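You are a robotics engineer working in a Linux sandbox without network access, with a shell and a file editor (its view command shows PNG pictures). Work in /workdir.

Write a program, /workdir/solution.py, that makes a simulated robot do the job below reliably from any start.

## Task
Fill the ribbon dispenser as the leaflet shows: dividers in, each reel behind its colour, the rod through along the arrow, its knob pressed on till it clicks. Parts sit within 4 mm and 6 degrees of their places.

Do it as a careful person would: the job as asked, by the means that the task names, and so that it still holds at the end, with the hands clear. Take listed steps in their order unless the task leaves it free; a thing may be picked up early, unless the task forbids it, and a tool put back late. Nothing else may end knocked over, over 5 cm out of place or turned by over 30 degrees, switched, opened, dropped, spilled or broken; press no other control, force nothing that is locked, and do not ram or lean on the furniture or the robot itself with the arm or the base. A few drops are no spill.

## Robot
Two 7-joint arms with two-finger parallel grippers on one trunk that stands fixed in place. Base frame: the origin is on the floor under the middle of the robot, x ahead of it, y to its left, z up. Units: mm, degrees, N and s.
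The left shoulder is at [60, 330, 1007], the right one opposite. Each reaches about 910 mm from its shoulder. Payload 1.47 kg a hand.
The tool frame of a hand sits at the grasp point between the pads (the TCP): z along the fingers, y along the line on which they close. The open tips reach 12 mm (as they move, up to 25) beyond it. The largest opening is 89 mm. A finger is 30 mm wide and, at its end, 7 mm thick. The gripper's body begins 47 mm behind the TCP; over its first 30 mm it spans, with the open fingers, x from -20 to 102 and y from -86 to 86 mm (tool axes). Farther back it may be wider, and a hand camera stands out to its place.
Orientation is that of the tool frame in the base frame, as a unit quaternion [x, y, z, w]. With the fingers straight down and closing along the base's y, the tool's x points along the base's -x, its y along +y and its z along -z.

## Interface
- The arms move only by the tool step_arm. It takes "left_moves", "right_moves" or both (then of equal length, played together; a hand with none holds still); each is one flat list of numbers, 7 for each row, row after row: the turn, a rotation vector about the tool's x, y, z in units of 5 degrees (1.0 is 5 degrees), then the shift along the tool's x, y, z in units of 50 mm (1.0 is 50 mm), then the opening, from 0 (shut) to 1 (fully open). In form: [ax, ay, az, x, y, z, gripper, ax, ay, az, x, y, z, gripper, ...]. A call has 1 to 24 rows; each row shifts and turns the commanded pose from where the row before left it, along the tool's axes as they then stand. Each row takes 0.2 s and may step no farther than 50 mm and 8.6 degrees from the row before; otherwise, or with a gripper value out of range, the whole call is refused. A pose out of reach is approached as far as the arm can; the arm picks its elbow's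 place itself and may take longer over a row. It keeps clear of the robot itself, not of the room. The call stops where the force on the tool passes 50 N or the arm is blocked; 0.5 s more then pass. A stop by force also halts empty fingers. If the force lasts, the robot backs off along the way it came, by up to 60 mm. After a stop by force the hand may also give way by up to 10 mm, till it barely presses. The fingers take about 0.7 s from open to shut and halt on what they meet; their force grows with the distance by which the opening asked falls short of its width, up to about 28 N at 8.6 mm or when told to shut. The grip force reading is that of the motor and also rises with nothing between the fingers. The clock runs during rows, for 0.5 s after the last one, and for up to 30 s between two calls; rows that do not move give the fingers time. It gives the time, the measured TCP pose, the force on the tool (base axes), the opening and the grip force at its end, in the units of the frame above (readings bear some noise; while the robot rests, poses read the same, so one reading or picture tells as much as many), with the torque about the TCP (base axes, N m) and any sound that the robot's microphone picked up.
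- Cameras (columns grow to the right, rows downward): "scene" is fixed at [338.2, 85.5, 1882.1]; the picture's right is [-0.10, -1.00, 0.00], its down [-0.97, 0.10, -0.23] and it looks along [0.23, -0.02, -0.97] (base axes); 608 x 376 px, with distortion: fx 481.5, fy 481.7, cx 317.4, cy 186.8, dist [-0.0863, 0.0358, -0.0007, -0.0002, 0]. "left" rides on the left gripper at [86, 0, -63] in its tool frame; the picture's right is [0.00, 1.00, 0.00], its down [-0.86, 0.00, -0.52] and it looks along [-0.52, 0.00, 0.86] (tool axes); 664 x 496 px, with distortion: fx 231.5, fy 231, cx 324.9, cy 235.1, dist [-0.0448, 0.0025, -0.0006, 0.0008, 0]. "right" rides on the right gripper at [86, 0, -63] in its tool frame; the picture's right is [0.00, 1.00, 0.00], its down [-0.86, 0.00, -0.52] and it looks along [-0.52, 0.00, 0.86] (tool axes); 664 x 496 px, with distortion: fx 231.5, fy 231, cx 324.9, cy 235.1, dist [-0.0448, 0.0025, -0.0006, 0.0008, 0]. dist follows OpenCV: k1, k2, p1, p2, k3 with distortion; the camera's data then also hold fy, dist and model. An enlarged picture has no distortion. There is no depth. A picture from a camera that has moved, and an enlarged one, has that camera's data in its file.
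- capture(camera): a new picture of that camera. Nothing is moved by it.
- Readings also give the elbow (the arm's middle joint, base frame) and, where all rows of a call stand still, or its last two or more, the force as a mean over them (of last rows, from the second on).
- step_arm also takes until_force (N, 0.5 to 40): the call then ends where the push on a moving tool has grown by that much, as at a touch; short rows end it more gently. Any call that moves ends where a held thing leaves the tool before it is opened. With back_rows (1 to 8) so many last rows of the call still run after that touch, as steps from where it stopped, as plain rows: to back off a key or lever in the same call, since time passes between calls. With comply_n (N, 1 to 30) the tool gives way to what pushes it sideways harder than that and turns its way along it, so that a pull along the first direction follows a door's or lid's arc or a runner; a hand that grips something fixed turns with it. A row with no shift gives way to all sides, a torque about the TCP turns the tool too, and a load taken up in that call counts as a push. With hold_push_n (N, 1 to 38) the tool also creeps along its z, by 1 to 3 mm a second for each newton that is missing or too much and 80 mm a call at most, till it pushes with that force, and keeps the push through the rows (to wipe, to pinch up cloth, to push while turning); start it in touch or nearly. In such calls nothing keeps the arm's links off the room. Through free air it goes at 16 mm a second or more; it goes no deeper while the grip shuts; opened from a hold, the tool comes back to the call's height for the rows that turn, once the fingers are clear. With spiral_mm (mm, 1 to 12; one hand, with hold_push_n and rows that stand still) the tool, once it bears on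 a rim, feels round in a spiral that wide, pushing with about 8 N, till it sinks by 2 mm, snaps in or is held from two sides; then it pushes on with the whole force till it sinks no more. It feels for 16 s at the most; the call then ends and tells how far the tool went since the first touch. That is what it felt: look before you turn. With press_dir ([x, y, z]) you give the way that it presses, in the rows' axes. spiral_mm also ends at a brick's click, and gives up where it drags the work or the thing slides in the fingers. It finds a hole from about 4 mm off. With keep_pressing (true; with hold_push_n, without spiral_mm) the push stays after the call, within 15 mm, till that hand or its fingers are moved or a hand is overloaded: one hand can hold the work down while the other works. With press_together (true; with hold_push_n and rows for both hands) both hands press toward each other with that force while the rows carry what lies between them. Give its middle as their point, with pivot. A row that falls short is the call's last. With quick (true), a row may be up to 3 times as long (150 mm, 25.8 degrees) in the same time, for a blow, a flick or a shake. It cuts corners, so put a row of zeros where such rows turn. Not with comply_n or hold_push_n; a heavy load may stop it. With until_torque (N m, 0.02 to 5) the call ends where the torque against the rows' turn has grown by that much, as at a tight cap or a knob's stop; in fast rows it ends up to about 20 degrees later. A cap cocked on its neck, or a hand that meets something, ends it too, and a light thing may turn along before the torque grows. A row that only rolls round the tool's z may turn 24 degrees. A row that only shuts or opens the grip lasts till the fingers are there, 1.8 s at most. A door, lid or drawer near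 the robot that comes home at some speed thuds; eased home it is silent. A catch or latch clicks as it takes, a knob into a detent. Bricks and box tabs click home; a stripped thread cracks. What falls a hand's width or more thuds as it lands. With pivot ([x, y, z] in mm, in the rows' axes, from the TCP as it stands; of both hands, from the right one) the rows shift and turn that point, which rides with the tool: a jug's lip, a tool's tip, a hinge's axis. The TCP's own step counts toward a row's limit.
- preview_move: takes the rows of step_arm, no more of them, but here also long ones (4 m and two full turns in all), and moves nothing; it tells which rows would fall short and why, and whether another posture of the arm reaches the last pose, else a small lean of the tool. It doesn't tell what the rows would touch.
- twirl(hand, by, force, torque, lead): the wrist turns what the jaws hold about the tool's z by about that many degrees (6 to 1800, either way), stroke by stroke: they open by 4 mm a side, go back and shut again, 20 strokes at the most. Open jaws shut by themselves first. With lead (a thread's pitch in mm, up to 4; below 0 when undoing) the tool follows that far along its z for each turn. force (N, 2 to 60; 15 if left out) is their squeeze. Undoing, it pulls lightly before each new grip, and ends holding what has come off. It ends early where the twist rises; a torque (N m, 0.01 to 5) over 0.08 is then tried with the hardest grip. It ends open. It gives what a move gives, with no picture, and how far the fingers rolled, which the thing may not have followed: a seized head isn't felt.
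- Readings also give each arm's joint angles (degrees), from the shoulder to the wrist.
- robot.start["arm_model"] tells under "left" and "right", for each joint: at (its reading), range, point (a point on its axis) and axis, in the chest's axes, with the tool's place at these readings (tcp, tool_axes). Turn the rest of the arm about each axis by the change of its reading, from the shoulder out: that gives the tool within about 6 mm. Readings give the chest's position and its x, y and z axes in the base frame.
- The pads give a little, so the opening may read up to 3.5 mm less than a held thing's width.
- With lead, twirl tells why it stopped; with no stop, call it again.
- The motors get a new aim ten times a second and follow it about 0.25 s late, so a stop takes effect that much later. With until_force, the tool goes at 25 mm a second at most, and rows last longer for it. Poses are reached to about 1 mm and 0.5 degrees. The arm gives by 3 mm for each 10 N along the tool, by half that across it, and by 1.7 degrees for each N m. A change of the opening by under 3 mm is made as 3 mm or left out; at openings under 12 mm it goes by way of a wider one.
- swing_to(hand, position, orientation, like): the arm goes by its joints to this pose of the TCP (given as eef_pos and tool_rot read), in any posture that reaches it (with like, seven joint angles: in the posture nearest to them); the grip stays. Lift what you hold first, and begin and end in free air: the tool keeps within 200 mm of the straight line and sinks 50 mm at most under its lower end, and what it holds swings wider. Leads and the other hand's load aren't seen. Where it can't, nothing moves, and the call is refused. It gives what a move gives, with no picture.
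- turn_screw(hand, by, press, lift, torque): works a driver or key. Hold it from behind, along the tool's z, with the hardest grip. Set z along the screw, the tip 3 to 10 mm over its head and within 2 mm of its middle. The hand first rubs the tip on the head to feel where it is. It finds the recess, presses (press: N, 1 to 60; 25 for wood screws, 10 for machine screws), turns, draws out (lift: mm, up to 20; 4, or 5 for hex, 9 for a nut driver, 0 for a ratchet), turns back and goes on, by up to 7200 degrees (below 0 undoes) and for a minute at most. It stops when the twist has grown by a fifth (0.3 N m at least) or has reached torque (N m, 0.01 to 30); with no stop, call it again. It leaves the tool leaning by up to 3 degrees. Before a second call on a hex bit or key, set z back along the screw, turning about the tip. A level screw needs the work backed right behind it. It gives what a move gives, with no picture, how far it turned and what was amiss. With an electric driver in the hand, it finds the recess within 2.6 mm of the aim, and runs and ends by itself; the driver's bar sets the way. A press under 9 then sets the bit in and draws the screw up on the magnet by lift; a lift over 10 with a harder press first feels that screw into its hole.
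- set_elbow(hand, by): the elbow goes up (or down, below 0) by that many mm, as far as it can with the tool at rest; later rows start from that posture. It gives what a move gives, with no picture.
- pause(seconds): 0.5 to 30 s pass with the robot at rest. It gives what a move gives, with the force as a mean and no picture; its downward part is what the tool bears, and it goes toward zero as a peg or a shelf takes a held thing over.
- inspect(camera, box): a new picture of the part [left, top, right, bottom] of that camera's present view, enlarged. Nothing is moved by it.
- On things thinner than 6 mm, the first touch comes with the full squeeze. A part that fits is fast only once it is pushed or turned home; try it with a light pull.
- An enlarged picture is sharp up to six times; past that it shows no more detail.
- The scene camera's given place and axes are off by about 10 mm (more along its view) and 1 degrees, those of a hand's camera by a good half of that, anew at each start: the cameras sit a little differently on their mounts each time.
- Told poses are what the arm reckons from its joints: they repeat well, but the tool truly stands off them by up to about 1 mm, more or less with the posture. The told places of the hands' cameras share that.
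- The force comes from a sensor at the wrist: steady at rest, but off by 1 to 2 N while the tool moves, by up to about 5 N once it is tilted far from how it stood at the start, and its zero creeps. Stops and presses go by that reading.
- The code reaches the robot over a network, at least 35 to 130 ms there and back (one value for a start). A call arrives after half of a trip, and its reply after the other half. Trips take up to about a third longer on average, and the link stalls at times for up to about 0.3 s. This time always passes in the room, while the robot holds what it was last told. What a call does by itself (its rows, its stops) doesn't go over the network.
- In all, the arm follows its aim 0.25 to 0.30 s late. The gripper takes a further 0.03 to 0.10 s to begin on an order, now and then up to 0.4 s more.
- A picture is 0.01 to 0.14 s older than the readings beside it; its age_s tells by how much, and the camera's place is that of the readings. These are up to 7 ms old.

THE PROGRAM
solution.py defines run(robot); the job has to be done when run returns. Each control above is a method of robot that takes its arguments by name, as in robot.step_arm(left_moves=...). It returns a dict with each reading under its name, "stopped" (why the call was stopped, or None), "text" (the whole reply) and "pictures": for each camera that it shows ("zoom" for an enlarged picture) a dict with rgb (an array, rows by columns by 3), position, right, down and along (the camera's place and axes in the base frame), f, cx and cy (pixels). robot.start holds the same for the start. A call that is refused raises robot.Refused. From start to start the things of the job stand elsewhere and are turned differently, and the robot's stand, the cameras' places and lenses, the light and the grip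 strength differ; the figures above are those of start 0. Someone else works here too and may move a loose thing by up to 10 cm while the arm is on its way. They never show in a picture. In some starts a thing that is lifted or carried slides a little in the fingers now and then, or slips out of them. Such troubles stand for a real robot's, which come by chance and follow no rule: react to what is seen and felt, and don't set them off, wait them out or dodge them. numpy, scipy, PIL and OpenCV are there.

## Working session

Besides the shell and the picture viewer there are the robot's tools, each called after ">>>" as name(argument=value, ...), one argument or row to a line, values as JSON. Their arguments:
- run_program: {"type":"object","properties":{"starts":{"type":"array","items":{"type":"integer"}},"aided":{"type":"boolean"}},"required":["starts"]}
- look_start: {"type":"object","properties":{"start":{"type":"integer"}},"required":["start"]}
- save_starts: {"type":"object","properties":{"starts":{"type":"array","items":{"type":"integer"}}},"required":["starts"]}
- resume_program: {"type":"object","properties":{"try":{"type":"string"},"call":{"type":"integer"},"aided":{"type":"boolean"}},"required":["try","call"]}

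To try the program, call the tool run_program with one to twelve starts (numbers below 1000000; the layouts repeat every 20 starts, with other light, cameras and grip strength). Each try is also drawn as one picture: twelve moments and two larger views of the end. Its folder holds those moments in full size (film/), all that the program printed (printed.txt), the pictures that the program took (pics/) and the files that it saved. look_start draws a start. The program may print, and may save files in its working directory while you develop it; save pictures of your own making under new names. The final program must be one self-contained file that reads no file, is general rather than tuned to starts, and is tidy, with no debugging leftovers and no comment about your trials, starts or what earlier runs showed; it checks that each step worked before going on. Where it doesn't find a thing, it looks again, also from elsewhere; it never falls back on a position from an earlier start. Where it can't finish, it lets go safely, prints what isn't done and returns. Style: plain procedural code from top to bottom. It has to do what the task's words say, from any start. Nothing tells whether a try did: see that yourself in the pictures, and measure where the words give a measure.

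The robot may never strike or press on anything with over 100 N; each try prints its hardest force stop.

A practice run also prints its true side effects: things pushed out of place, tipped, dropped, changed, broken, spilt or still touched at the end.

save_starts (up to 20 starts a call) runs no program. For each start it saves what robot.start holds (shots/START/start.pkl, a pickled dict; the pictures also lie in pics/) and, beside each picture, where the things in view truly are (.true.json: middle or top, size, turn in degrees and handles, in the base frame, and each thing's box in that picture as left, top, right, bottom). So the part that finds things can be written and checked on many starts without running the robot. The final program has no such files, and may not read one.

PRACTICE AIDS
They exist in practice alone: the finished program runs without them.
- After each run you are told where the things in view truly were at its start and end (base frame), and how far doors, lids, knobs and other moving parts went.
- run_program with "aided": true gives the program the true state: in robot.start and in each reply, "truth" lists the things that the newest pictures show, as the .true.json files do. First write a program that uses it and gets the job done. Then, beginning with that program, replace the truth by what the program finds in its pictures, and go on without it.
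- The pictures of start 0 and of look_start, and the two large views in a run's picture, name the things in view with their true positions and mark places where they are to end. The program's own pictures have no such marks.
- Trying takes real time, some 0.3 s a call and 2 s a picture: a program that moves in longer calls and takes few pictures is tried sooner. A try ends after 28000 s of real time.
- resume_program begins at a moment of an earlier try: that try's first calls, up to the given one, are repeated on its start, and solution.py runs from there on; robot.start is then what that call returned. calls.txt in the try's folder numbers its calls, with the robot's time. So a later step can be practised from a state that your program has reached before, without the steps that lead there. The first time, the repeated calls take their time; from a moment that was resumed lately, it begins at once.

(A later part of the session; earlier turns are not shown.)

```bash
cd /workdir; cat src/c_robot.py src/d_find.py
```

```text
# ---------------------------------------------------------------- the robot

HANDS = ("left", "right")
SIDE = {"left": 1, "right": -1}
OTHER = {"left": "right", "right": "left"}
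MOUNT = pose((86, 0, -63), (0, -31.17, 0)) @ pose(turn=(0, 0, 90))
STATE = {}


def call(name, **arguments):
    try:
        reply = getattr(STATE["robot"], name)(**arguments)
    except STATE["robot"].Refused as refusal:
        raise RuntimeError(f"{name} was refused: {refusal}") from refusal
    STATE["reading"].update(reply)
    return reply


def reading(hand, what):
    return STATE["reading"][f"{hand}_{what}"]


def tool(hand):
    return pose(reading(hand, "eef_pos"), Rotation.from_quat(reading(hand, "tool_rot")).as_rotvec(degrees=True))


def aimed(at, heading, pitch=0):
    """Tool pose with the fingers down and the camera toward the heading; pitch leans the fingers that way."""
    return pose(at, (0, 0, heading)) @ pose(turn=(180, 0, 0)) @ pose(turn=(0, pitch, 0))


def grasp(tips, heading, pitch, width):
    """The tool pose that has the finger tips at that place once they are shut on that width."""
    return aimed(tips, heading, pitch) @ pose((0, 0, -tip_reach(width)))


def shifted(m, by):
    return pose(by) @ m


def heading_of(m):
    return bearing(m[:3, 1]) + 90


def from_shoulder(hand, m):
    return m[:3, 3] - (60, SIDE[hand] * 330, 1007)


def twist(hand, m):
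    """About how far the last joint stands from the middle of its range."""
    return wrap(heading_of(m) - bearing(from_shoulder(hand, m)))


def stretch(hand, m):
    """How far the arm has to stretch for a tool pose; it ends at about 640."""
    wrist = from_shoulder(hand, m) - 247 * m[:3, 2]
    along = wrist @ m[:3, 2]
    return float(np.hypot(along, norm(wrist - along * m[:3, 2]) - 76))


def chain(hand, angles):
    """The tool pose at these joint angles, and a point on each joint's axis with its direction."""
    start = STATE["robot"].start
    model = start["arm_model"][hand]
    m, end = pose(start["chest position"]), pose(model["tcp"])
    m[:3, :3], end[:3, :3] = np.transpose(start["chest axes"]), np.transpose(model["tool_axes"])
    points, axes = [], []
    for point, axis, change in zip(np.array(model["point"]), unit(model["axis"]), np.subtract(angles, model["at"])):
        points.append(apply(m, point))
        axes.append(m[:3, :3] @ axis)
        m = m @ pose(point, axis * change) @ pose(-point)
    return m @ end, np.array(points), np.array(axes)


def posture(hand, goal):
    """Joint angles for a tool pose with the elbow up, or None if there are none."""
    side = SIDE[hand]
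    angles = np.array([-side * bearing(from_shoulder(hand, goal)), 20, 0, 110, 0, 55, side * twist(hand, goal)])
    for _ in range(25):
        m, points, axes = chain(hand, angles)
        miss = np.r_[goal[:3, 3] - m[:3, 3], 4 * turn_of(goal @ inv(m))]
        rate = np.vstack([np.radians(np.cross(axes, m[:3, 3] - points)).T, 4 * axes.T])
        pull = np.array([0, 0, 0.05, 0, 0.005, 0, 0])
        step = np.linalg.solve(rate.T @ rate + np.diag(pull + 0.02), rate.T @ miss - pull * angles)
        angles = angles + step / max(1, abs(step).max() / 20)
    low, high = np.transpose(STATE["robot"].start["arm_model"][hand]["range"])
    return angles if norm(miss) < 3 and (angles > low + 5).all() and (angles < high - 5).all() else None


def aim(hand):
    """The pose that the arm was last told, from which its next rows count."""
    return STATE["aim"][hand]


def note_aim(hand, told):
    """Keep track of the told pose, drawn toward the reading so that errors don't add up. True if the arm got there."""
    off = inv(told) @ tool(hand)
    there = norm(off[:3, 3]) < 3 and norm(turn_of(off)) < 1.5
    STATE["aim"][hand] = told @ pose(off[:3, 3] / 2, turn_of(off) / 2) if there else tool(hand)
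    return there


def route(hand, start, heading, goals, step):
    """The poses along straight lines through the goals, turning from that heading the way that the wrist allows."""
    way = [start]
    for goal in goals:
        start, end = way[-1], bearing(from_shoulder(hand, goal)) + twist(hand, goal)
        lean = pose(turn=(0, 0, -heading)) @ start
        change = turn_of(inv(lean) @ pose(turn=(0, 0, -end)) @ goal)
        count = int(np.ceil(max(norm((goal - start)[:3, 3]) / step, (abs(end - heading) + norm(change)) / 8, 1)))
        for share in np.arange(1, count + 1) / count:
            way.append(pose(turn=(0, 0, heading + (end - heading) * share)) @ lean @ pose(turn=change * share))
            way[-1][:3, 3] = (start + (goal - start) * share)[:3, 3]
        heading = end
    return way


def move(hand, *goals, opening=None, step=45, rest=2, **options):
    """Go through the goals and stand still for some rows. True if the hand got to the last goal."""
    if opening is not None:
        STATE["opening"][hand] = float(np.clip(opening / 89, 0, 1))
    middle = bearing(from_shoulder(hand, aim(hand))) + SIDE[hand] * reading(hand, "joint angles")[6]
    way = route(hand, aim(hand), middle + wrap(heading_of(aim(hand)) - middle), goals, step)
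    way += way[-1:] * rest
    for first in range(0, len(way) - 1, 24):
        part = way[first:first + 25]
        rows = [inv(a) @ b for a, b in zip(part, part[1:])]
        flat = [float(v) for row in rows for v in (*turn_of(row) / 5, *row[:3, 3] / 50, STATE["opening"][hand])]
        reply = call("step_arm", **{f"{hand}_moves": flat}, **options)
        STATE["heard"] += reply["text"]
        if reply["stopped"]:
            fine = [shifted(a, (b - a)[:3, 3] * t) for a, b in zip(part, part[1:]) for t in np.linspace(0, 1, 30)]
            note_aim(hand, min(fine, key=lambda m: norm((m - tool(hand))[:3, 3])))
            return False
        if not note_aim(hand, part[-1]) and norm((part[-1] - tool(hand))[:3, 3]) > 10:
            return False
    return norm((way[-1] - tool(hand))[:3, 3]) < 3


def go(hand, *goals, **options):
    """A move that has to get there."""
    if not move(hand, *goals, **options):
        raise RuntimeError(f"the {hand} hand was stopped, or lost what it held")


def jaws(hand, opening):
    move(hand, opening=opening, rest=3)
    return reading(hand, "gripper_width")


def above(m):
    """The same tool pose at a height where nothing stands."""
    return shifted(m, (0, 0, max(0, STATE["table"] + 165 - m[2, 3])))


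def reaches(hand, goal):
    """Whether the arm gets to this tool pose and to above it, with its wrist bent and clear of the trunk."""
    x, y, _ = apply(goal, (0, 0, -247))
    if not 175 < stretch(hand, goal) < 630 or (x < 250 and SIDE[hand] * y < 150):
        return False
    return all(angles is not None and angles[5] > 5 for angles in (posture(hand, m) for m in (goal, above(goal))))


def failures(m):
    """How often something went wrong at about this tool pose."""
    return sum(norm((m - old)[:3, 3]) < 15 and norm(turn_of(inv(old) @ m)) < 25 for old in STATE["failed"])


def setbacks(m):
    """How often, up to four times, something went wrong near this place."""
    return min(sum(norm((old - m)[:3, 3]) < 60 for old in STATE["failed"]), 4)


def crossing(hand, start, goal):
    """The goals by which the arm gets across, turning on the way, after it or before. It must not run out of reach,
    swing against the wall or straighten its wrist."""
    heading = bearing(from_shoulder(hand, start)) + twist(hand, start)
    for goals in ([goal], [shifted(start, (goal - start)[:3, 3]), goal], [shifted(goal, (start - goal)[:3, 3]), goal]):
        way = route(hand, start, heading, goals, 60)
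        if all(170 < stretch(hand, m) < 633 and apply(m, outposts(60))[:, 1].max() < STATE["wall"] for m in way):
            bends = [90 if angles is None else angles[5] for angles in (posture(hand, m) for m in (*way[::2], goal))]
            if min(bends) > min(13, bends[0] - 2, bends[-1] - 2):
                return goals
    return None


def travel(hand, goal, opening=None):
    """With an empty hand: go up to where nothing stands, across by the joints, and down to the goal."""
    start, end = above(aim(hand)), above(goal)
    angles = posture(hand, end)
    if angles is None or posture(hand, goal) is None:
        raise RuntimeError(f"the {hand} arm does not reach {goal[:3, 3].round()}")
    if norm((goal - aim(hand))[:3, 3]) < 2 and norm(turn_of(inv(goal) @ aim(hand))) < 1:
        return None if opening in (None, 89 * STATE["opening"][hand]) else jaws(hand, opening)
    STATE["failed"].append(goal)
    if start[2, 3] > aim(hand)[2, 3] + 3:
        move(hand, start, rest=0)
    if norm((end - start)[:3, 3]) > 60 or abs(angles - reading(hand, "joint angles")).max() > 25:
        call("swing_to", hand=hand, position=end[:3, 3].tolist(), like=angles.tolist(),
             orientation=Rotation.from_matrix(end[:3, :3]).as_quat().tolist())
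        if not note_aim(hand, end):
            raise RuntimeError(f"the {hand} arm was stopped on its way")
    go(hand, end, goal, opening=opening, step=35)
    STATE["failed"].pop()


def park(hand):
    travel(hand, aimed((430, STATE["middle"] / 2 + SIDE[hand] * 460, 1000), 0, 10))


def viewpoint(target, heading, slope, distance, upward=5):
    """The tool pose from which the camera sees the target along that heading, sloping so far from straight down.
    It keeps far enough for the fingers to clear what stands on the table."""
    m, sight = aimed((0, 0, 0), heading, slope + upward), aimed((0, 0, 0), heading, slope)[:3, 2]
    distance = max(distance, (target[2] - STATE["table"] - 192) / sight[2])
    return shifted(m, target - distance * sight - apply(m, MOUNT[:3, 3]))


def look(hand, shape=None, at=None, margin=15, box=(0, 0, 664, 496)):
    """A picture from the hand's camera, enlarged on a shape if one is given."""
    now = tool(hand)
    camera = now @ STATE["mount"][hand]
    if shape is not None:
        lens = STATE["robot"].start["pictures"][hand]
        points = apply(inv(camera) @ at, np.vstack(shape["corners"]))
        flat = points[:, :2] / np.maximum(points[:, 2:], 20)
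        flat *= np.maximum(1 - 0.04 * (flat ** 2).sum(1, keepdims=True), 0.8)
        flat = flat * lens["f"] + (lens["cx"], lens["cy"])
        spare = margin * lens["f"] / max(points[:, 2].mean(), 20)
        low, high = np.clip(flat.min(0) - spare, 0, (664, 496)), np.clip(flat.max(0) + spare, 0, (664, 496))
        half = np.clip(max((high - low) / (4, 3)), 28, 165) * np.array([2, 1.5])
        middle = np.clip((low + high) / 2, half, (664, 496) - half)
        box = (*middle - half, *middle + half)
    picture = call("inspect", camera=hand, box=[int(v) for v in box])["pictures"]["zoom"]
    rgb = picture["rgb"].astype(np.float32) / STATE["white"][hand]
    view = {"rgb": cv2.GaussianBlur(rgb, (0, 0), 0.8), "tints": {}, "size": np.array(rgb.shape[1::-1]),
            "hsv": cv2.cvtColor(cv2.GaussianBlur(rgb, (0, 0), 1.2) / 255, cv2.COLOR_RGB2HSV),
            "f": picture["f"], "centre": np.array([picture["cx"], picture["cy"]]), "camera": camera,
            "hidden by": [(bulk(reading(h, "gripper_width")), tool(h)) for h in HANDS]}
    return {**view, "over frame": silhouette(view, FRAME, STATE["frame"], 0, view["size"]) > 0}


def calibrate(hand):
    """Find how the camera sits on the hand from the fingers in its pictures, and its colour cast from the green mat."""
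    for place in ((540, 230, 980), (500, 130, 1020), (520, 350, 1020)):
        travel(hand, aimed(np.array(place) * (1, SIDE[hand], 1), 0, 35))
        view = look(hand)
        hue, saturation, _ = cv2.split(view["hsv"])
        green = view["rgb"][(abs(hue - 145) < 50) & (abs(saturation - 0.32) < 0.18)]
        if len(green) < 5000:
            continue
        cast = np.median(green, axis=0) / MAT
        STATE["white"][hand] *= cast / cast.mean()
        sights = []
        for opening, box in ((89, (130, 215, 530, 495)), (45, (190, 240, 470, 450)), (13, (130, 215, 530, 495)),
                             (13, (220, 250, 440, 415))):
            width = jaws(hand, opening)
            sights.append(({**look(hand, box=box), "camera": MOUNT, "hidden by": []}, gripper(width)))
        at, _ = fit(sights[:3], np.eye(4), (6, 6, 6, 0, 0, 0), "finger", (8, 6, 4, 3, 2))
        at, share = fit(sights, at, (4, 4, 4, 0.7, 0.7, 0.7), "finger", (3, 2, 1.2, 1.2, 0.6, 0.4, 0.3, 0.2, 0.2, 0.2))
        if share > 0.6 and norm(turn_of(at)) < 2.3:
            STATE["mount"][hand] = inv(at) @ MOUNT
            return
    raise RuntimeError(f"the {hand} camera does not show its fingers and the mat clearly")


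# ---------------------------------------------------------------- finding things

# For each kind of part: which hand puts it in, with which grip on what width; its width across, its play in the seat
# and how far from there along the rod's line it comes free; the ways in which it may lie about; how else it can be
# pinched (the middle, closing along y, the width and how far the tips go past it), and be put on the mat.
KINDS = {
    "divider": {"shape": DIVIDER, "colour": "brown", "hand": "left", "grip": grasp((0, 0, -6), 90, 15, 4),
                "width": 4, "across": 61.8, "play": (2, 1, 1, 1, 2, 1), "entry": 0,
                "tilts": (0, 90, 25, 45, 65), "spins": (0, 90, 180, 270), "step": 15, "patch": (10, 18, 0.12),
                "pinches": ((pose((0, 0, -6)), 61.8, 3), (pose((0, 0, -3), (0, 0, 90)), 4, 0),
                            (pose((0, 0, -3), (90, 0, 0)), 46, 3)),
                "rests": ((0, 0, 0), (0, 90, 0), (0, -90, 0), (90, 0, 0), (-90, 0, 0))},
    "reel": {"shape": REEL, "hand": "right", "grip": grasp((0, 0, -8.5), 180, 0, 52),
             "width": 52, "across": 52, "play": (3, 1, 1, 0, 3, 4), "entry": 0,
             "tilts": (0, 90, 22, 45, 68), "spins": (0,), "step": 15, "patch": (10, 18, 0.12),
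             "pinches": ((pose(), 52, 11), (pose(turn=(0, 0, 90)), 20, 3)),
             "rests": ((0, 0, 0), (0, 90, 0), (0, -90, 0))},
    "rod": {"shape": ROD, "colour": "timber", "hand": "left", "grip": grasp((-7, 0, -8), 180, 0, 22),
            "width": 22, "across": 22, "play": (3, 0.5, 0.5, 0, 0.2, 0.2), "entry": -ROD_LENGTH - 25,
            "tilts": (0,), "spins": (0,), "step": 3, "patch": (5, 10, 0.6), "pinches": (), "rests": ()},
    "knob": {"shape": KNOB, "colour": "brown", "hand": "right", "grip": grasp((8, 0, -5.3), 180, 15, 22),
             "width": 22, "across": 22, "play": (3, 0.5, 0.5, 0, 1, 1), "entry": 24,
             "tilts": (0, 90, 45), "spins": (0,), "step": 15, "patch": (5, 13, 0.5),
             "pinches": ((pose(), 22, 5),), "rests": ((0, 0, 0), (0, 90, 0), (0, -90, 0))},
    "frame": {"shape": FRAME, "colour": "frame", "width": 74, "tilts": (0,), "spins": (0,), "step": 4,
              "patch": (30, 90, 0.12)}}
CELL = 4
GRID = np.stack(np.meshgrid(np.arange(100, 1000, CELL), np.arange(-900, 900, CELL), indexing="ij"), -1)


def new_part(name, kind, x, y, **more):
    """A part with its seat along the frame, and the place across the table where the search for it begins."""
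    near = np.array([STATE["front"] + 170, y])
    return {**KINDS[kind], "name": name, "kind": kind, "seat": pose((x, 0, 0)), "near": near, "nudges": 0, **more}


def cells(points):
    index = np.round((points[..., :2] - GRID[0, 0]) / CELL).astype(int)
    return tuple(np.moveaxis(np.clip(index, 0, np.array(GRID.shape[:2]) - 1), -1, 0))


def over_frame(points, margin):
    """Which points lie over the frame, or that near to it."""
    local = (points[..., :2] - STATE["frame"][:2, 3]) @ STATE["frame"][:2, :2]
    return (abs(local) < (HALF + margin, 37 + margin)).all(-1)


def in_line(margin):
    """The cells of the table over which the rod comes in and the knob is put on."""
    local = apply(inv(STATE["workplace"]), np.dstack([GRID, np.full(GRID.shape[:2], STATE["table"])]))
    return (abs(local[..., 1]) < margin) & (-HALF - ROD_LENGTH - 80 < local[..., 0]) & (local[..., 0] < HALF + 60)


def assembly(but=None):
    """The shapes and poses of the frame and of what sits in it, and of what the hands hold."""
    things = [(part, STATE["frame"] @ part["seat"]) for part in STATE["seated"].values()]
    things += [(part, tool(hand) @ held) for hand, (part, held) in STATE["held"].items()]
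    return [(part["shape"], at) for part, at in things if part["name"] != but]


def overlook(hand, y, box=(90, 0, 574, 363)):
    """Look down on the table. Note by the colours how high things stand: mat, tray floor, rims and racks, or parts."""
    park(OTHER[hand])
    travel(hand, aimed((STATE["front"] + 120, y, STATE["table"] + 280), 0, 15), 89)
    view = look(hand, box=box)
    points = np.dstack([GRID, np.full(GRID.shape[:2], STATE["table"])])
    pixels = project(view, points)
    seen = ((pixels > 20) & (pixels < view["size"] - 20)).all(2)
    for shape, at in view["hidden by"]:
        seen[seen] = ~blocked(shape, apply(inv(at), points[seen]), apply(inv(at), view["camera"][:3, 3]))
    tall = cv2.GaussianBlur(np.max([tint(view, colour) for colour in ("brown", *RIBBONS)], axis=0), (0, 0), 2)
    mat, (_, saturation, value) = tint(view, "mat") > 0.5, cv2.split(view["hsv"])
    bright = value > 1.2 * value[mat].sum() / max(mat.sum(), 1)
    low = np.float32(np.select([mat, saturation > 0.18, bright], [0, 29, 14], 3))
    STATE["heights"][seen] = np.where(sample(tall, pixels) > 0.3, 62, cv2.medianBlur(sample(low, pixels), 3))[seen]
    return view


def survey():
    """Find the table's front edge, its end at the wall, and the foot of the leaflet; look again if little was seen."""
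    mat = np.zeros(GRID.shape[:2], bool)
    for _ in range(3):
        for hand in HANDS:
            overlook(hand, SIDE[hand] * 230, (0, 0, 664, 496))
            mat |= cv2.morphologyEx(np.uint8(STATE["heights"] < 1), cv2.MORPH_OPEN, np.ones((3, 3), np.uint8)) > 0
        STATE["heights"] = np.where(mat, 0, np.maximum(STATE["heights"], 3))
        x, y = GRID[mat].T
        if (abs(y) < 150).sum() < 200:
            raise RuntimeError("the mat is not to be seen")
        ends = [x[y == line].max() for line in np.unique(y[abs(y) < 150])]
        STATE.update(front=np.percentile(x, 0.5) - 15, wall=np.percentile(y, 99.5), back=np.percentile(ends, 30))
        if STATE["back"] > STATE["front"] + 320:
            break


def guesses(view, part):
    """For each patch of the part's colour on the table, the poses whose silhouettes suit it best.
    The rod is looked for by its brown head; what has fallen into the frame comes first."""
    image = tint(view, part["colour"]).copy()
    for shape, at in assembly(part["name"]) if part["kind"] != "frame" else ():
        if shape is not FRAME:
            image[silhouette(view, shape, at, 0, view["size"]) > 0] = 0
    sign = {"frame": tint(view, "timber"), "rod": image * tint(view, "brown")}.get(part["kind"], image)
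    blur, reach, least = part["patch"]
    heat = cv2.GaussianBlur(sign, (0, 0), blur)
    peaks = np.argwhere((heat == cv2.dilate(heat, np.ones((2 * blur + 1,) * 2, np.uint8))) & (heat > least))
    turns = [pose(turn=(0, 0, yaw)) @ pose(turn=(0, tilt, 0)) @ pose(turn=(spin, 0, 0))
             for tilt in part["tilts"] for spin in part["spins"] for yaw in range(0, 360, part["step"])]
    turns = [shifted(m, (0, 0, STATE["table"] + 3 - lowest(part["shape"], m))) for m in turns]
    found = []
    for x, y, _ in on_level(view, peaks[:, ::-1], STATE["table"] + 25):
        if STATE["front"] < x < STATE["back"] + 20 and y < STATE["wall"]:
            tried = [likeness(view, image, part["shape"], shifted(m, (x, y, 0)), reach) for m in turns]
            tried.sort(key=lambda t: -t[0] - 0.08 * rests(t[1]))
            if tried[0][0] > 0.35:
                poses = [at for score, at in tried if score > 0.6 * tried[0][0]]
                stray = part["kind"] != "frame" and over_frame(poses[0][:3, 3], 0)
                found.append((tried[0][0] + 0.4 * stray - norm(part["near"] - (x, y)) / 600, poses))
    return [poses for _, poses in sorted(found, key=lambda f: -f[0])]


def rests(at, within=3):
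    """Whether a part stands upright or lies flat, rather than leans."""
    return max(at[2, 2], abs(at[2, 0])) > np.cos(np.radians(within))


def doubt(part, at, level):
    """The freedom of a fit, in the part's axes. What rests on something keeps near its height and stays level."""
    if part["kind"] == "rod":
        return level, level, level / 2, 0, 3, level / 2
    if not rests(at):
        return np.full(6, level)
    upward = abs(at[2, :3])
    return (*level - (level - 2.5) * upward, *0.5 + level * 0.7 * upward)


def hiders(part, at):
    """What may hide a part: the assembly, and the rack of a standing divider."""
    return assembly(part["name"]) + [(RACK, at)] * int(part["kind"] == "divider" and at[2, 2] > 0.95)


def judge(views, part, guess):
    """Fit a guess to the views. Gives the pose and a score that is high where all of it is seen and makes sense."""
    at, share = fit([(view, part["shape"]) for view in views], guess, doubt(part, guess, 12), part["colour"],
                    (8,) + COARSE, hiders(part, guess))
    points = apply(at, part["shape"]["edges"][:, :3])
    pixels = project(views[0], points)
    share *= min(1, 0.3 + ((pixels > 0) & (pixels < views[0]["size"])).all(1).mean())
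    if part["kind"] == "rod":
        head = silhouette(views[0], KNOB, at @ pose((-9, 0, 0)), 0, views[0]["size"]) > 0
        share *= min(1, 1.4 * tint(views[0], "brown")[head].sum() / max(head.sum(), 1))
    possible = -6 < lowest(part["shape"], at) - STATE["table"] < 70 and (rests(guess) or not rests(at, 6))
    for shape, m in assembly(part["name"]) if part["kind"] != "frame" else ():
        possible &= not overlaps(shape, m, points, -3) and (shape is not part["shape"] or norm((m - at)[:3, 3]) > 8)
    return at, possible * (share + 0.1 * rests(guess))


def recognise(views, part, poses):
    """Judge the best few unlike poses. While none is plainly right, try more: slid along, nearer, in any attitude.
    The knob looks much the same from all sides, so it is always tried turned too."""
    found = [judge(views, part, guess) for guess in unlike(poses)]
    if part["kind"] == "knob":
        at = max(found, key=lambda f: f[1])[0]
        found += [judge(views, part, pose(at[:3, 3], (0, 0, yaw))) for yaw in range(0, 180, 30)]
    for last in (False, True):
        at, score = max(found, key=lambda f: f[1])
        if score > 0.97:
            break
        if part["kind"] == "frame":
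            tries = [at @ pose((x, 0, 0)) for x in (-13, 13, -26, 26, -39, 39)]
        elif last and part["rests"]:
            tries = unlike(rummage(views, part["shape"], part["colour"], at[:3, 3], assembly(part["name"])))
        else:
            tries = [shifted(at, d * unit((views[0]["camera"] - at)[:3, 3])) for d in (-7, 7, 14)]
        found += [judge(views, part, guess) for guess in tries]
    return max(found, key=lambda f: f[1])


def unlike(poses):
    """The first few poses that are turned differently."""
    chosen = []
    for at in poses:
        if len(chosen) < 6 and all(abs(at[:3, 0] @ m[:3, 0]) < 0.95 or abs(at[:3, 2] @ m[:3, 2]) < 0.9 for m in chosen):
            chosen.append(at)
    return chosen


def review(view, part, at):
    """Fit a part again to a close view. It has to be where it was found; what leans needs the earlier views too."""
    others = hiders(part, at)
    alone, share = fit([(view, part["shape"])], at, doubt(part, at, 4), part["colour"], COARSE[1:], others)
    if rests(at):
        return alone, share
    sights = [(v, part["shape"]) for v in (view, *part["views"])]
    return fit(sights, at, doubt(part, at, 4), part["colour"], COARSE[2:], others)[0], share


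def find(part):
    """Search the table for a part, beginning where it should be, and see it from two sides."""
    places = part["near"][1] + np.array([70, -100, 240, -270, 410, -440, 580, -610, 750])
    for y in dict.fromkeys(np.clip(places, -600, STATE["wall"] - 130)):
        hand = "left" if y > 0 else "right"
        for poses in guesses(overlook(hand, y), part)[:4]:
            views = [look(hand, part["shape"], poses[0], 25)]
            at, share = recognise(views, part, poses)
            if share < 0.45:
                continue
            seen_from = views[0]["camera"][1, 3] - at[1, 3]
            aside = at[1, 3] + 95 * (-np.sign(seen_from) if abs(seen_from) > 40 else SIDE[hand])
            aside = aside if aside < STATE["wall"] - 110 else at[1, 3] - 95
            move(hand, aimed((STATE["front"] + 100, aside, STATE["table"] + 190), 0, 15))
            views.append(look(hand, part["shape"], at, 25))
            at, share = recognise(views, part, [at] + poses)
            if share > 0.62:
                part.update(near=at[:2, 3], views=views)
                return at
            overlook(hand, y)
    raise RuntimeError(f"the {part['name']} is not to be found")


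def fit_frame(views, spreads=COARSE):
    freedom = (4, 4, 1, 0.15, 0.15, 3) if spreads is COARSE else (1, 1, 1, 0.15, 0.15, 0.5)
    return fit([(view, FRAME) for view in views], STATE["frame"], freedom, "frame", spreads, assembly("frame"))


def locate_frame(hand):
    """Fit the frame where it was last seen; it has to be there still."""
    view = look(hand, FRAME, STATE["frame"], 28)
    tries = [STATE["frame"] @ pose((x, 0, 0)) for x in (0, -7, 7, -15, 15)]
    at, share = best_fit([(view, FRAME)], tries, (4, 4, 1, 0.15, 0.15, 3), "frame", assembly("frame"))
    if share < 0.5:
        raise RuntimeError("the frame is not where it was")
    STATE["frame"] = at
    return view


def witness(hand, shape, at):
    """A close picture by the free hand, its camera placed by the frame so that it agrees with the other arm's."""
    frame = STATE["frame"]
    views = [locate_frame(hand), look(hand, shape, at, 22)]
    offset = frame @ inv(fit_frame(views, FINE)[0])
    if norm(apply(offset, frame[:3, 3]) - frame[:3, 3]) > 5:
        raise RuntimeError("the two cameras see the frame at different places")
    STATE["frame"] = frame
    return [{**view, "camera": offset @ view["camera"]} for view in views]


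def vantages(target, ways, distance):
    """Each hand and tool pose from which the target can be seen in one of these ways: heading, slope and upward."""
    places = [viewpoint(target, heading, slope, distance, upward) for heading, slope, upward in ways]
    hands = [next((hand for hand in (HANDS if m[1, 3] > 0 else HANDS[::-1]) if reaches(hand, m)), None) for m in places]
    return [(hand, m) for hand, m in zip(hands, places) if hand and not snags(m, 89, STATE["heights"]) + failures(m)]


def read_label():
    """Read the frame's -y side. Gives the colours along its x and which way the arrow points, or None."""
    heading = bearing(STATE["frame"][:3, 1])
    ways = ((heading, 45, 15), (heading + 180, -46, 33), (heading + 180, -36, 30), (heading, 35, 15))
    for hand, place in vantages(apply(STATE["frame"], (0, -37, -20)), ways, 230)[:2]:
        park(OTHER[hand])
        travel(hand, place, 89)
        view = locate_frame(hand)
        spots = np.array([(x, -37, z) for x in (-8, -4, 0, 4, 8) for z in (-22, -20, -18)])
        pixels = project(view, apply(STATE["frame"], spots + np.outer(BAYS, (1, 0, 0))[:, None]))
        rgb = np.median(sample(view["rgb"], pixels), axis=1)
        hue, saturation, _ = cv2.cvtColor(rgb[None], cv2.COLOR_RGB2HSV)[0].T
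        misses = abs(wrap(hue[:, None] - [COLOURS[colour][0] for colour in RIBBONS]))
        order = linear_sum_assignment(misses ** 2)[1]
        if misses[range(6), order].max() > 20 or saturation.min() < 0.25:
            continue
        spots = np.array([(x, -37, z) for z in np.arange(-35, -26, 0.5) for x in (37, 38, 39, 40, 41)])
        ends = sample(view["hsv"], project(view, apply(STATE["frame"], [spots * (k, 1, 1) for k in (1, -1)])))[..., 2]
        ink = 1 - ends.mean(1) / np.percentile(ends, 90, axis=1)
        if abs(ink[0] - ink[1]) > 0.06:
            return [RIBBONS[i] for i in order], np.sign(ink[0] - ink[1])
    return None


def face_hole(part, at):
    """Look at the ends of the lying knob, as far as a camera gets to them, and turn its pose so the hole is at -x."""
    if abs(at[2, 0]) > 0.6:
        return at
    votes = []
    for sign, end in ((1, at), (-1, at @ ABOUT)):
        ways = [(bearing(end[:3, 0]) + turn, slope, upward) for turn, slope, upward in
                ((0, 40, 5), (180, -38, 30), (25, 40, 5), (-25, 40, 5), (0, 28, 5), (135, -40, 30), (225, -40, 30))]
        for hand, place in vantages(at[:3, 3], ways, 220)[:1]:
            park(OTHER[hand])
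            travel(hand, place, 89)
            view = look(hand, KNOB, end, 15)
            end, share = fit([(view, KNOB)], end, (4, 4, 3, 0, 2, 6), "brown", COARSE, assembly(part["name"]))
            rings = [[(-9.5, r * np.cos(a), r * np.sin(a)) for a in np.linspace(0, np.pi, 9)] for r in (2.5, 7.2)]
            middle, ring = np.median(sample(view["hsv"], project(view, apply(end, rings)))[..., 2], axis=1)
            votes += [sign * (0.72 - middle / ring)] * (share > 0.4)
    if not votes:
        raise RuntimeError("the knob's ends are not to be seen")
    return at if sum(votes) > 0 else at @ ABOUT
```

```bash
cd /workdir; cat src/e_hand.py
```

```text
# ---------------------------------------------------------------- taking, carrying and putting down

def snags(m, opening, heights):
    """How many points of the hand would be among things of these heights; the table, leaflet and wall count most."""
    points = apply(m, outposts(opening))
    x, y, z = (points - (0, 0, STATE["table"])).T
    fixed = (z < -2) | (y > STATE["wall"]) | (x > STATE["back"] + 10 + z / 4)
    return 100 * fixed.sum() + ((z < heights[cells(points)] - 2) & (x > STATE["front"] + 20)).sum()


def spun(part, at):
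    """The poses about its own axis in which a part looks the same as at this one."""
    if part["kind"] == "divider":
        return [at]
    level = at @ pose(turn=(-np.degrees(np.arctan2(at[2, 1], at[2, 2])), 0, 0))
    return [level @ pose(turn=(spin, 0, 0)) for spin in range(0, 360, 20)]


def strikes(m, width):
    """How often the hand would meet the frame, or what sits in it, in shutting on that width at this pose."""
    tips = np.vstack([apply(m, outposts(width + spare)) for spare in (1, 7, 13)])
    hand = bulk(round(width) + 13, True)
    return sum(overlaps(shape, at, tips, 0.3) + overlaps(hand, m, apply(at, shape["edges"][:, :3]), -1.5)
               for shape, at in assembly()) if over_frame(tips, 30).any() else 0


def cost_of(hand, m, width, heights):
    """How awkward a tool pose is for taking something: what the hand may meet, its lean, and earlier failures."""
    lean = lean_of(-m[:3, 2])
    if max(stretch(hand, m), stretch(hand, shifted(m, (0, 0, 70)))) > 630 or abs(m[2, 1]) > 0.7 or lean > 66:
        return 1000
    failed = failures(m) + failures(shifted(m, (0, 0, 65)))
    fixed, loose = divmod(snags(m, width + 14, heights), 100)
    cost = 100 * fixed + min(loose * (0.7 + 1.3 * (lean > 25) + 3 * setbacks(m)), 60) + lean ** 2 / 150 + 20 * failed
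    return cost + 60 * min(strikes(m, width), 2)


def working_grips(part, at):
    """The grips with which a part can go straight into the frame; a reel in there is gripped amid its bay."""
    seat = STATE["frame"] @ part["seat"]
    x, y, _ = apply(inv(STATE["frame"]), at[:3, 3])
    between = part["kind"] == "reel" and abs(x) < HALF and abs(y) < 8 and abs(at[2, 0]) < 0.1
    aside = STATE["frame"][:3, 0] * (min(BAYS, key=lambda bay: abs(bay - x)) - x) * between
    ways = spun(part, at) + ([] if part["entry"] else spun(part, at @ ABOUT))
    return [(norm(turn_of(inv(seat) @ m)) / 20, part["hand"], m, inv(m) @ shifted(m @ part["grip"], aside),
             part["width"], None) for m in ways if m[2, 2] > 0.8]


def aloft(part, at):
    """The same pose just clear of the things on the table."""
    return shifted(at, (0, 0, max(0, STATE["table"] + 70 - lowest(part["shape"], at))))


def free_spot(hand, part, held, rest, start):
    """A pose on the bare mat, tilted like rest, to which this hand can bring the part, and where its own hand can
    take it again, upright or so as to stand it up."""
    heights = np.where(over_frame(GRID, 8), 66, cv2.dilate(STATE["heights"], np.ones((3, 3), np.uint8)) * 1.1)
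    space = cv2.distanceTransform(np.uint8((heights < 1) & ~in_line(30)), cv2.DIST_L2, 3)[::4, ::4] * CELL
    spots, space = GRID[::4, ::4][space > part["across"] / 2 + 12], space[space > part["across"] / 2 + 12]
    rest = shifted(rest, (0, 0, STATE["table"] - lowest(part["shape"], rest)))
    first = heading_of(start @ inv(held)) - heading_of(rest @ inv(held))
    turns = [pose(turn=(0, 0, first + yaw)) @ rest for yaw in sorted(range(-180, 180, 30), key=abs)]
    far = np.maximum(np.linalg.norm(spots - (60, SIDE[part["hand"]] * 330), axis=1) - 560, 0)
    far += np.maximum(spots[:, 1] - STATE["wall"] + 180, 0)
    order = np.argsort(np.linalg.norm(spots - start[:2, 3], axis=1) - 4 * np.minimum(space, 70) + 2 * far)
    for (x, y), turn in product(spots[order[:250]], turns):
        at = shifted(turn, (x, y, 0))
        later = at @ part["grip"] if at[2, 2] > 0.9 else aimed(at[:3, 3] + (0, 0, 24), bearing(-at[:3, 2]), 35)
        holds = ((hand, at @ inv(held)), (part["hand"], later))
        if all(max(stretch(h, m), stretch(h, shifted(m, (0, 0, 70)))) < 622 for h, m in holds):
            if all(not snags(m, part["across"] + 14, heights) and reaches(h, m) for h, m in holds):
                if crossing(hand, *(aloft(part, end) @ inv(held) for end in (start, at))):
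                    return at
    return None


def off_ground(part, at, grip, width, clear):
    """The grip, raised as far as it takes for the finger tips to be that much above the part's lowest point."""
    tips = apply(at @ grip, [(x, y * width / 2, tip_reach(width)) for x in (-14, 14) for y in (-1, 1)])
    return inv(at) @ shifted(at @ grip, (0, 0, max(0, lowest(part["shape"], at) + clear - tips[:, 2].min())))


def passing_grips(part, at):
    """The grips with which a part can be stood on the mat, or else be laid there in a handier way."""
    grips = [(15, m, part["grip"], part["width"], pose()) for m in spun(part, at) if m[2, 2] > 0.8 and part["rests"]]
    on_mat = lowest(part["shape"], at) < STATE["table"] + 3 and not over_frame(at[:3, 3], 25)
    for m, (middle, width, depth), flip in product(spun(part, at), part["pinches"], (pose(), ABOUT)):
        for pitch in range(0, 360, 15) if abs((m @ middle)[2, 1]) < 0.7 else ():
            grip = middle @ flip @ grasp((0, 0, 0), 0, pitch, width) @ pose((0, 0, depth))
            for rest in (pose(turn=turn) for turn in part["rests"]):
                lean = lean_of(-(rest @ grip)[:3, 2])
                if max(lean, lean_of(-(m @ grip)[:3, 2])) < 66 and abs((rest @ grip)[2, 1]) < 0.1:
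                    cost = 20 + lean ** 2 / 300 + (rest[2, 2] < 0.9) * (35 + 40 * on_mat)
                    grips.append((cost, m, off_ground(part, rest, off_ground(part, m, grip, width, -0.4), width, 1),
                                  width, rest))
    return [(cost + 3 * (hand != part["hand"]), hand, *way) for cost, *way in grips for hand in HANDS]


def rough_grips(part, at):
    """Grips from straight above across any bit of the part, for when no other fits; shutting may turn or shove it."""
    points, grips = apply(at, part["shape"]["edges"][:, :3]), []
    levels = np.arange(points[:, 2].min() + 0.5, points[:, 2].max() - 2, 5) if part["rests"] else ()
    for heading, aside, z in product(range(0, 360, 15), (0, -10, 10, -20, 20), levels):
        m = aimed((*at[:2, 3], z), heading) @ pose((aside, 0, 0))
        local = apply(inv(m), points)
        local = local[(abs(local[:, 0]) < 15) & (local[:, 2] < -1.5)]
        if len(local) > 15 and np.ptp(local[:, 1]) < 76:
            first, last = (local[k * local[:, 1] > (k * local[:, 1]).max() - 1].mean(0) for k in (-1, 1))
            width, skew = np.ptp(local[:, 1]), 1 - unit(last - first)[1]
            grip = inv(at) @ m @ pose((0, (first + last)[1] / 2, -tip_reach(width)))
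            cost = 70 - 15 * setbacks(at) + 150 * skew + norm(apply(m, (first + last) / 2) - at[:3, 3])
            grips += [(cost, hand, at, grip, width, pose(turn=turn_of(at))) for hand in HANDS]
    return grips


def nudge(at):
    """Press the shut fingers on a divider that lies tightly in the frame, and drag it to where there is room."""
    x = apply(inv(STATE["frame"]), at[:3, 3])[0]
    walls = [-HALF + 6, HALF - 6] + [p["seat"][0, 3] for p in STATE["seated"].values() if p["kind"] == "divider"]
    wall = min(walls, key=lambda w: abs(w - x))
    away = np.sign(x - wall)
    start = STATE["frame"] @ grasp((wall + away * max(abs(x - wall), 19), 0, -26), 90, 0, 0)
    hand = min(HANDS, key=lambda h: stretch(h, start))
    park(OTHER[hand])
    travel(hand, shifted(start, (0, 0, 55)), 0)
    move(hand, start, step=8, until_force=3)
    move(hand, shifted(aim(hand), 20 * away * STATE["frame"][:3, 0]), step=2, hold_push_n=3)
    move(hand, shifted(aim(hand), (0, 0, 70)), step=15, rest=0)
    overview(hand)


def pick(part, at, grips):
    """Take the part by the best of these grips, and set it on the mat unless that is its working grip.
    A divider in the frame that only awkward grips fit is nudged instead."""
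    known = (np.linalg.norm(GRID - at[:2, 3], axis=2) < part["across"] / 2 + 4) | over_frame(GRID, 0)
    heights = np.where(known, 0, STATE["heights"])
    grips = sorted(((cost + cost_of(hand, m @ grip, width, heights), hand, m, grip, width, rest)
                    for cost, hand, m, grip, width, rest in grips), key=lambda g: g[0])
    no_room = []
    for cost, hand, m, grip, width, rest in grips:
        if part["kind"] == "divider" and over_frame(at[:3, 3], -10) and cost > 65 + 30 * part["nudges"]:
            part["nudges"] += 1
            return nudge(at)
        way = None if rest is None else (hand, width, *(rest @ grip)[2, :3].round(1))
        if cost > 180 or way in no_room or not reaches(hand, m @ grip):
            continue
        spot = None if rest is None else free_spot(hand, part, inv(grip), rest, m)
        if rest is None or spot is not None:
            park(OTHER[hand])
            take(hand, part, m, grip, width, exact=rest is None)
            return None if spot is None else put_down(hand, spot)
        no_room.append(way)
    raise RuntimeError(f"the {part['name']} lies where no hand can take it")


def take(hand, part, at, grip, width, exact):
    """Look at the part from close by, go down beside it by feel, shut the fingers and check what they hold.
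    Where they shut on a little more than its width, they have its cradle too, and take it higher up."""
    opening, closing = width + (24 if width < 10 else 13), (at @ grip)[:3, 1]
    up = unit((0, 0, 1) - closing * closing[2])
    travel(hand, shifted(at @ grip, 65 * up), min(opening + 20, 89))
    STATE["failed"].append(at @ grip)
    idle = reading(hand, "ft_force")[2]
    at, share = review(look(hand, part["shape"], at, 20), part, at)
    if share < (0.45 if exact else 0.35):
        raise RuntimeError(f"the {part['name']} is not where it was")
    goal = at @ grip
    go(hand, shifted(goal, 40 * up), opening=opening, rest=1)
    move(hand, goal, step=8, until_force=4)
    if tool(hand)[2, 3] - goal[2, 3] > 3.5:
        x, y, z = apply(inv(tool(hand)) @ at, part["shape"]["edges"][:, :3]).T
        between = y[(abs(x) < 15) & (z < tip_reach(width) - 3)]
        if exact or not len(between) or np.ptp(between) < width - 2:
            raise RuntimeError(f"the fingers met something beside the {part['name']}")
        move(hand, shifted(aim(hand), up * (0.5 + max(tip_reach(width) - tip_reach(opening), 0))), rest=1)
    if 0.5 < jaws(hand, 0) - width < 3.5:
        jaws(hand, opening)
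        move(hand, shifted(aim(hand), 2 * up))
        jaws(hand, 0)
    if reading(hand, "gripper_width") < 2.5 or (exact and not -2.5 < reading(hand, "gripper_width") - width < 1.2):
        raise RuntimeError(f"the fingers did not shut on the {part['name']}")
    held = inv(tool(hand)) @ at
    held[:3, :3], held[1, 3] = inv(grip)[:3, :3], inv(grip)[1, 3]
    STATE["held"][hand] = (part, held)
    STATE["failed"].pop()
    lift(hand, idle)


def fetch(part):
    """End with the part in its own hand, in the grip that it needs."""
    for _ in range(5):
        at = find(part)
        at = face_hole(part, at) if part["kind"] == "knob" else at
        pick(part, at, working_grips(part, at) + passing_grips(part, at) + rough_grips(part, at))
        if part["hand"] in STATE["held"]:
            return
    raise RuntimeError(f"the {part['name']} does not lie so that it can be put in")


def steer(hand, *poses, **options):
    """Move the held part through these poses. True if it got there."""
    part, held = STATE["held"][hand]
    width = reading(hand, "gripper_width")
    there = move(hand, *(at @ inv(held) for at in poses), **options)
    part["near"] = (tool(hand) @ held)[:2, 3]
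    if reading(hand, "gripper_width") < width - 2.5 and jaws(hand, 0) < 2:
        del STATE["held"][hand]
        raise RuntimeError(f"the {part['name']} slipped out")
    return there


def carry(hand, at):
    """Bring the held part to above this pose, slowly. What is threaded is first drawn back along the rod's line."""
    part, held = STATE["held"][hand]
    seat = STATE["frame"] @ part["seat"]
    x, y, z = apply(inv(seat), (aim(hand) @ held)[:3, 3])
    if part["entry"] and abs(y) < 12 and abs(z) < 30 and -0.5 < x / part["entry"] < 1:
        steer(hand, shifted(aim(hand) @ held, seat[:3, 0] * (part["entry"] - x)), step=8)
    start, end = (aloft(part, m) @ inv(held) for m in (aim(hand) @ held, at))
    goals = crossing(hand, start, end)
    if goals is not None:
        steer(hand, *(m @ held for m in (start, *goals)), step=16)
    if norm((end - tool(hand))[:3, 3]) > 8:
        raise RuntimeError(f"the {part['name']} did not get to its place")


def lift(hand, idle):
    """Lift what was just taken. The parts weigh little: if the hand bears more, it sets everything back."""
    (part, held), taken = STATE["held"][hand], aim(hand)
    carry(hand, taken @ held)
    if idle - reading(hand, "ft_force")[2] > 1.5:
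        steer(hand, taken @ held, step=8, until_force=5)
        release(hand)
        STATE["failed"].append(taken)
        raise RuntimeError(f"something heavy came up with the {part['name']}")


def regard(hand, views=(), needed=True):
    """Measure how the part sits in the fingers now: it may have slid between the pads, and a long one turned."""
    part, held = STATE["held"][hand]
    now, closing = tool(hand), abs(held[1, :3])
    if part["kind"] != "divider" or not views:
        views = [*views, look(hand, part["shape"], now @ held, 12)]
    down = now[:3, :3].T @ (0, 0, -1)
    turns = {"rod": (0, -2.5, 2.5, -5, 5, -7.5, 7.5, -10, 10), "divider": (0, -10, 10)}.get(part["kind"], (0,))
    tries = [now @ pose(down * slide + (0, 0, 12), (0, turn, 0)) @ pose((0, 0, -12)) @ held
             for slide in (0, 4) for turn in turns]
    freedom = (*3.2 - 3 * closing, *0.25 + 4 * closing * (len(turns) > 1))
    sights = [(view, part["shape"]) for view in views]
    at, share = best_fit(sights, tries, freedom, part["colour"], assembly(part["name"]))
    if share > 0.35:
        STATE["held"][hand] = (part, inv(now) @ at)
    elif needed:
        raise RuntimeError(f"the {part['name']} does not sit in the fingers as it should")


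def release(hand, spare=12):
    STATE["held"].pop(hand, None)
    jaws(hand, min(reading(hand, "gripper_width") + spare, 89))
    move(hand, shifted(aim(hand), (0, 0, 70)), step=15, rest=0)


def put_down(hand, spot):
    """Lower the held part on to the spot by feel, and let go."""
    carry(hand, spot)
    if STATE["held"][hand][0]["kind"] != "divider" or reading(hand, "gripper_width") > 10:
        regard(hand, needed=False)
    if steer(hand, shifted(spot, (0, 0, 20)), step=10, until_force=4, rest=0):
        steer(hand, shifted(spot, (0, 0, -3)), step=3, until_force=2.5)
    release(hand)


def let_go(trouble=None):
    """Put down whatever is held, free the fingers and take the hands away."""
    if trouble:
        print(f"Trouble: {trouble}.")
    for hand in sorted(HANDS, key=lambda h: h in STATE["held"]):
        if hand in STATE["held"] and STATE["held"][hand][0].get("rests"):
            part, held = STATE["held"][hand]
            at = aim(hand) @ held
            rest = max((pose(turn=turn) for turn in part["rests"]), key=lambda m: m[2, :3] @ at[2, :3])
            spot = free_spot(hand, part, held, rest, at)
            try:
                if spot is not None:
                    put_down(hand, spot)
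            except RuntimeError as trouble:
                print(f"Trouble: {trouble}.")
        if hand in STATE["held"]:
            move(hand, shifted(aim(hand), (0, 0, STATE["table"] - aim(hand)[2, 3])), step=5, until_force=3)
        if aim(hand)[2, 3] < STATE["table"] + 160:
            release(hand)
        park(hand)
```

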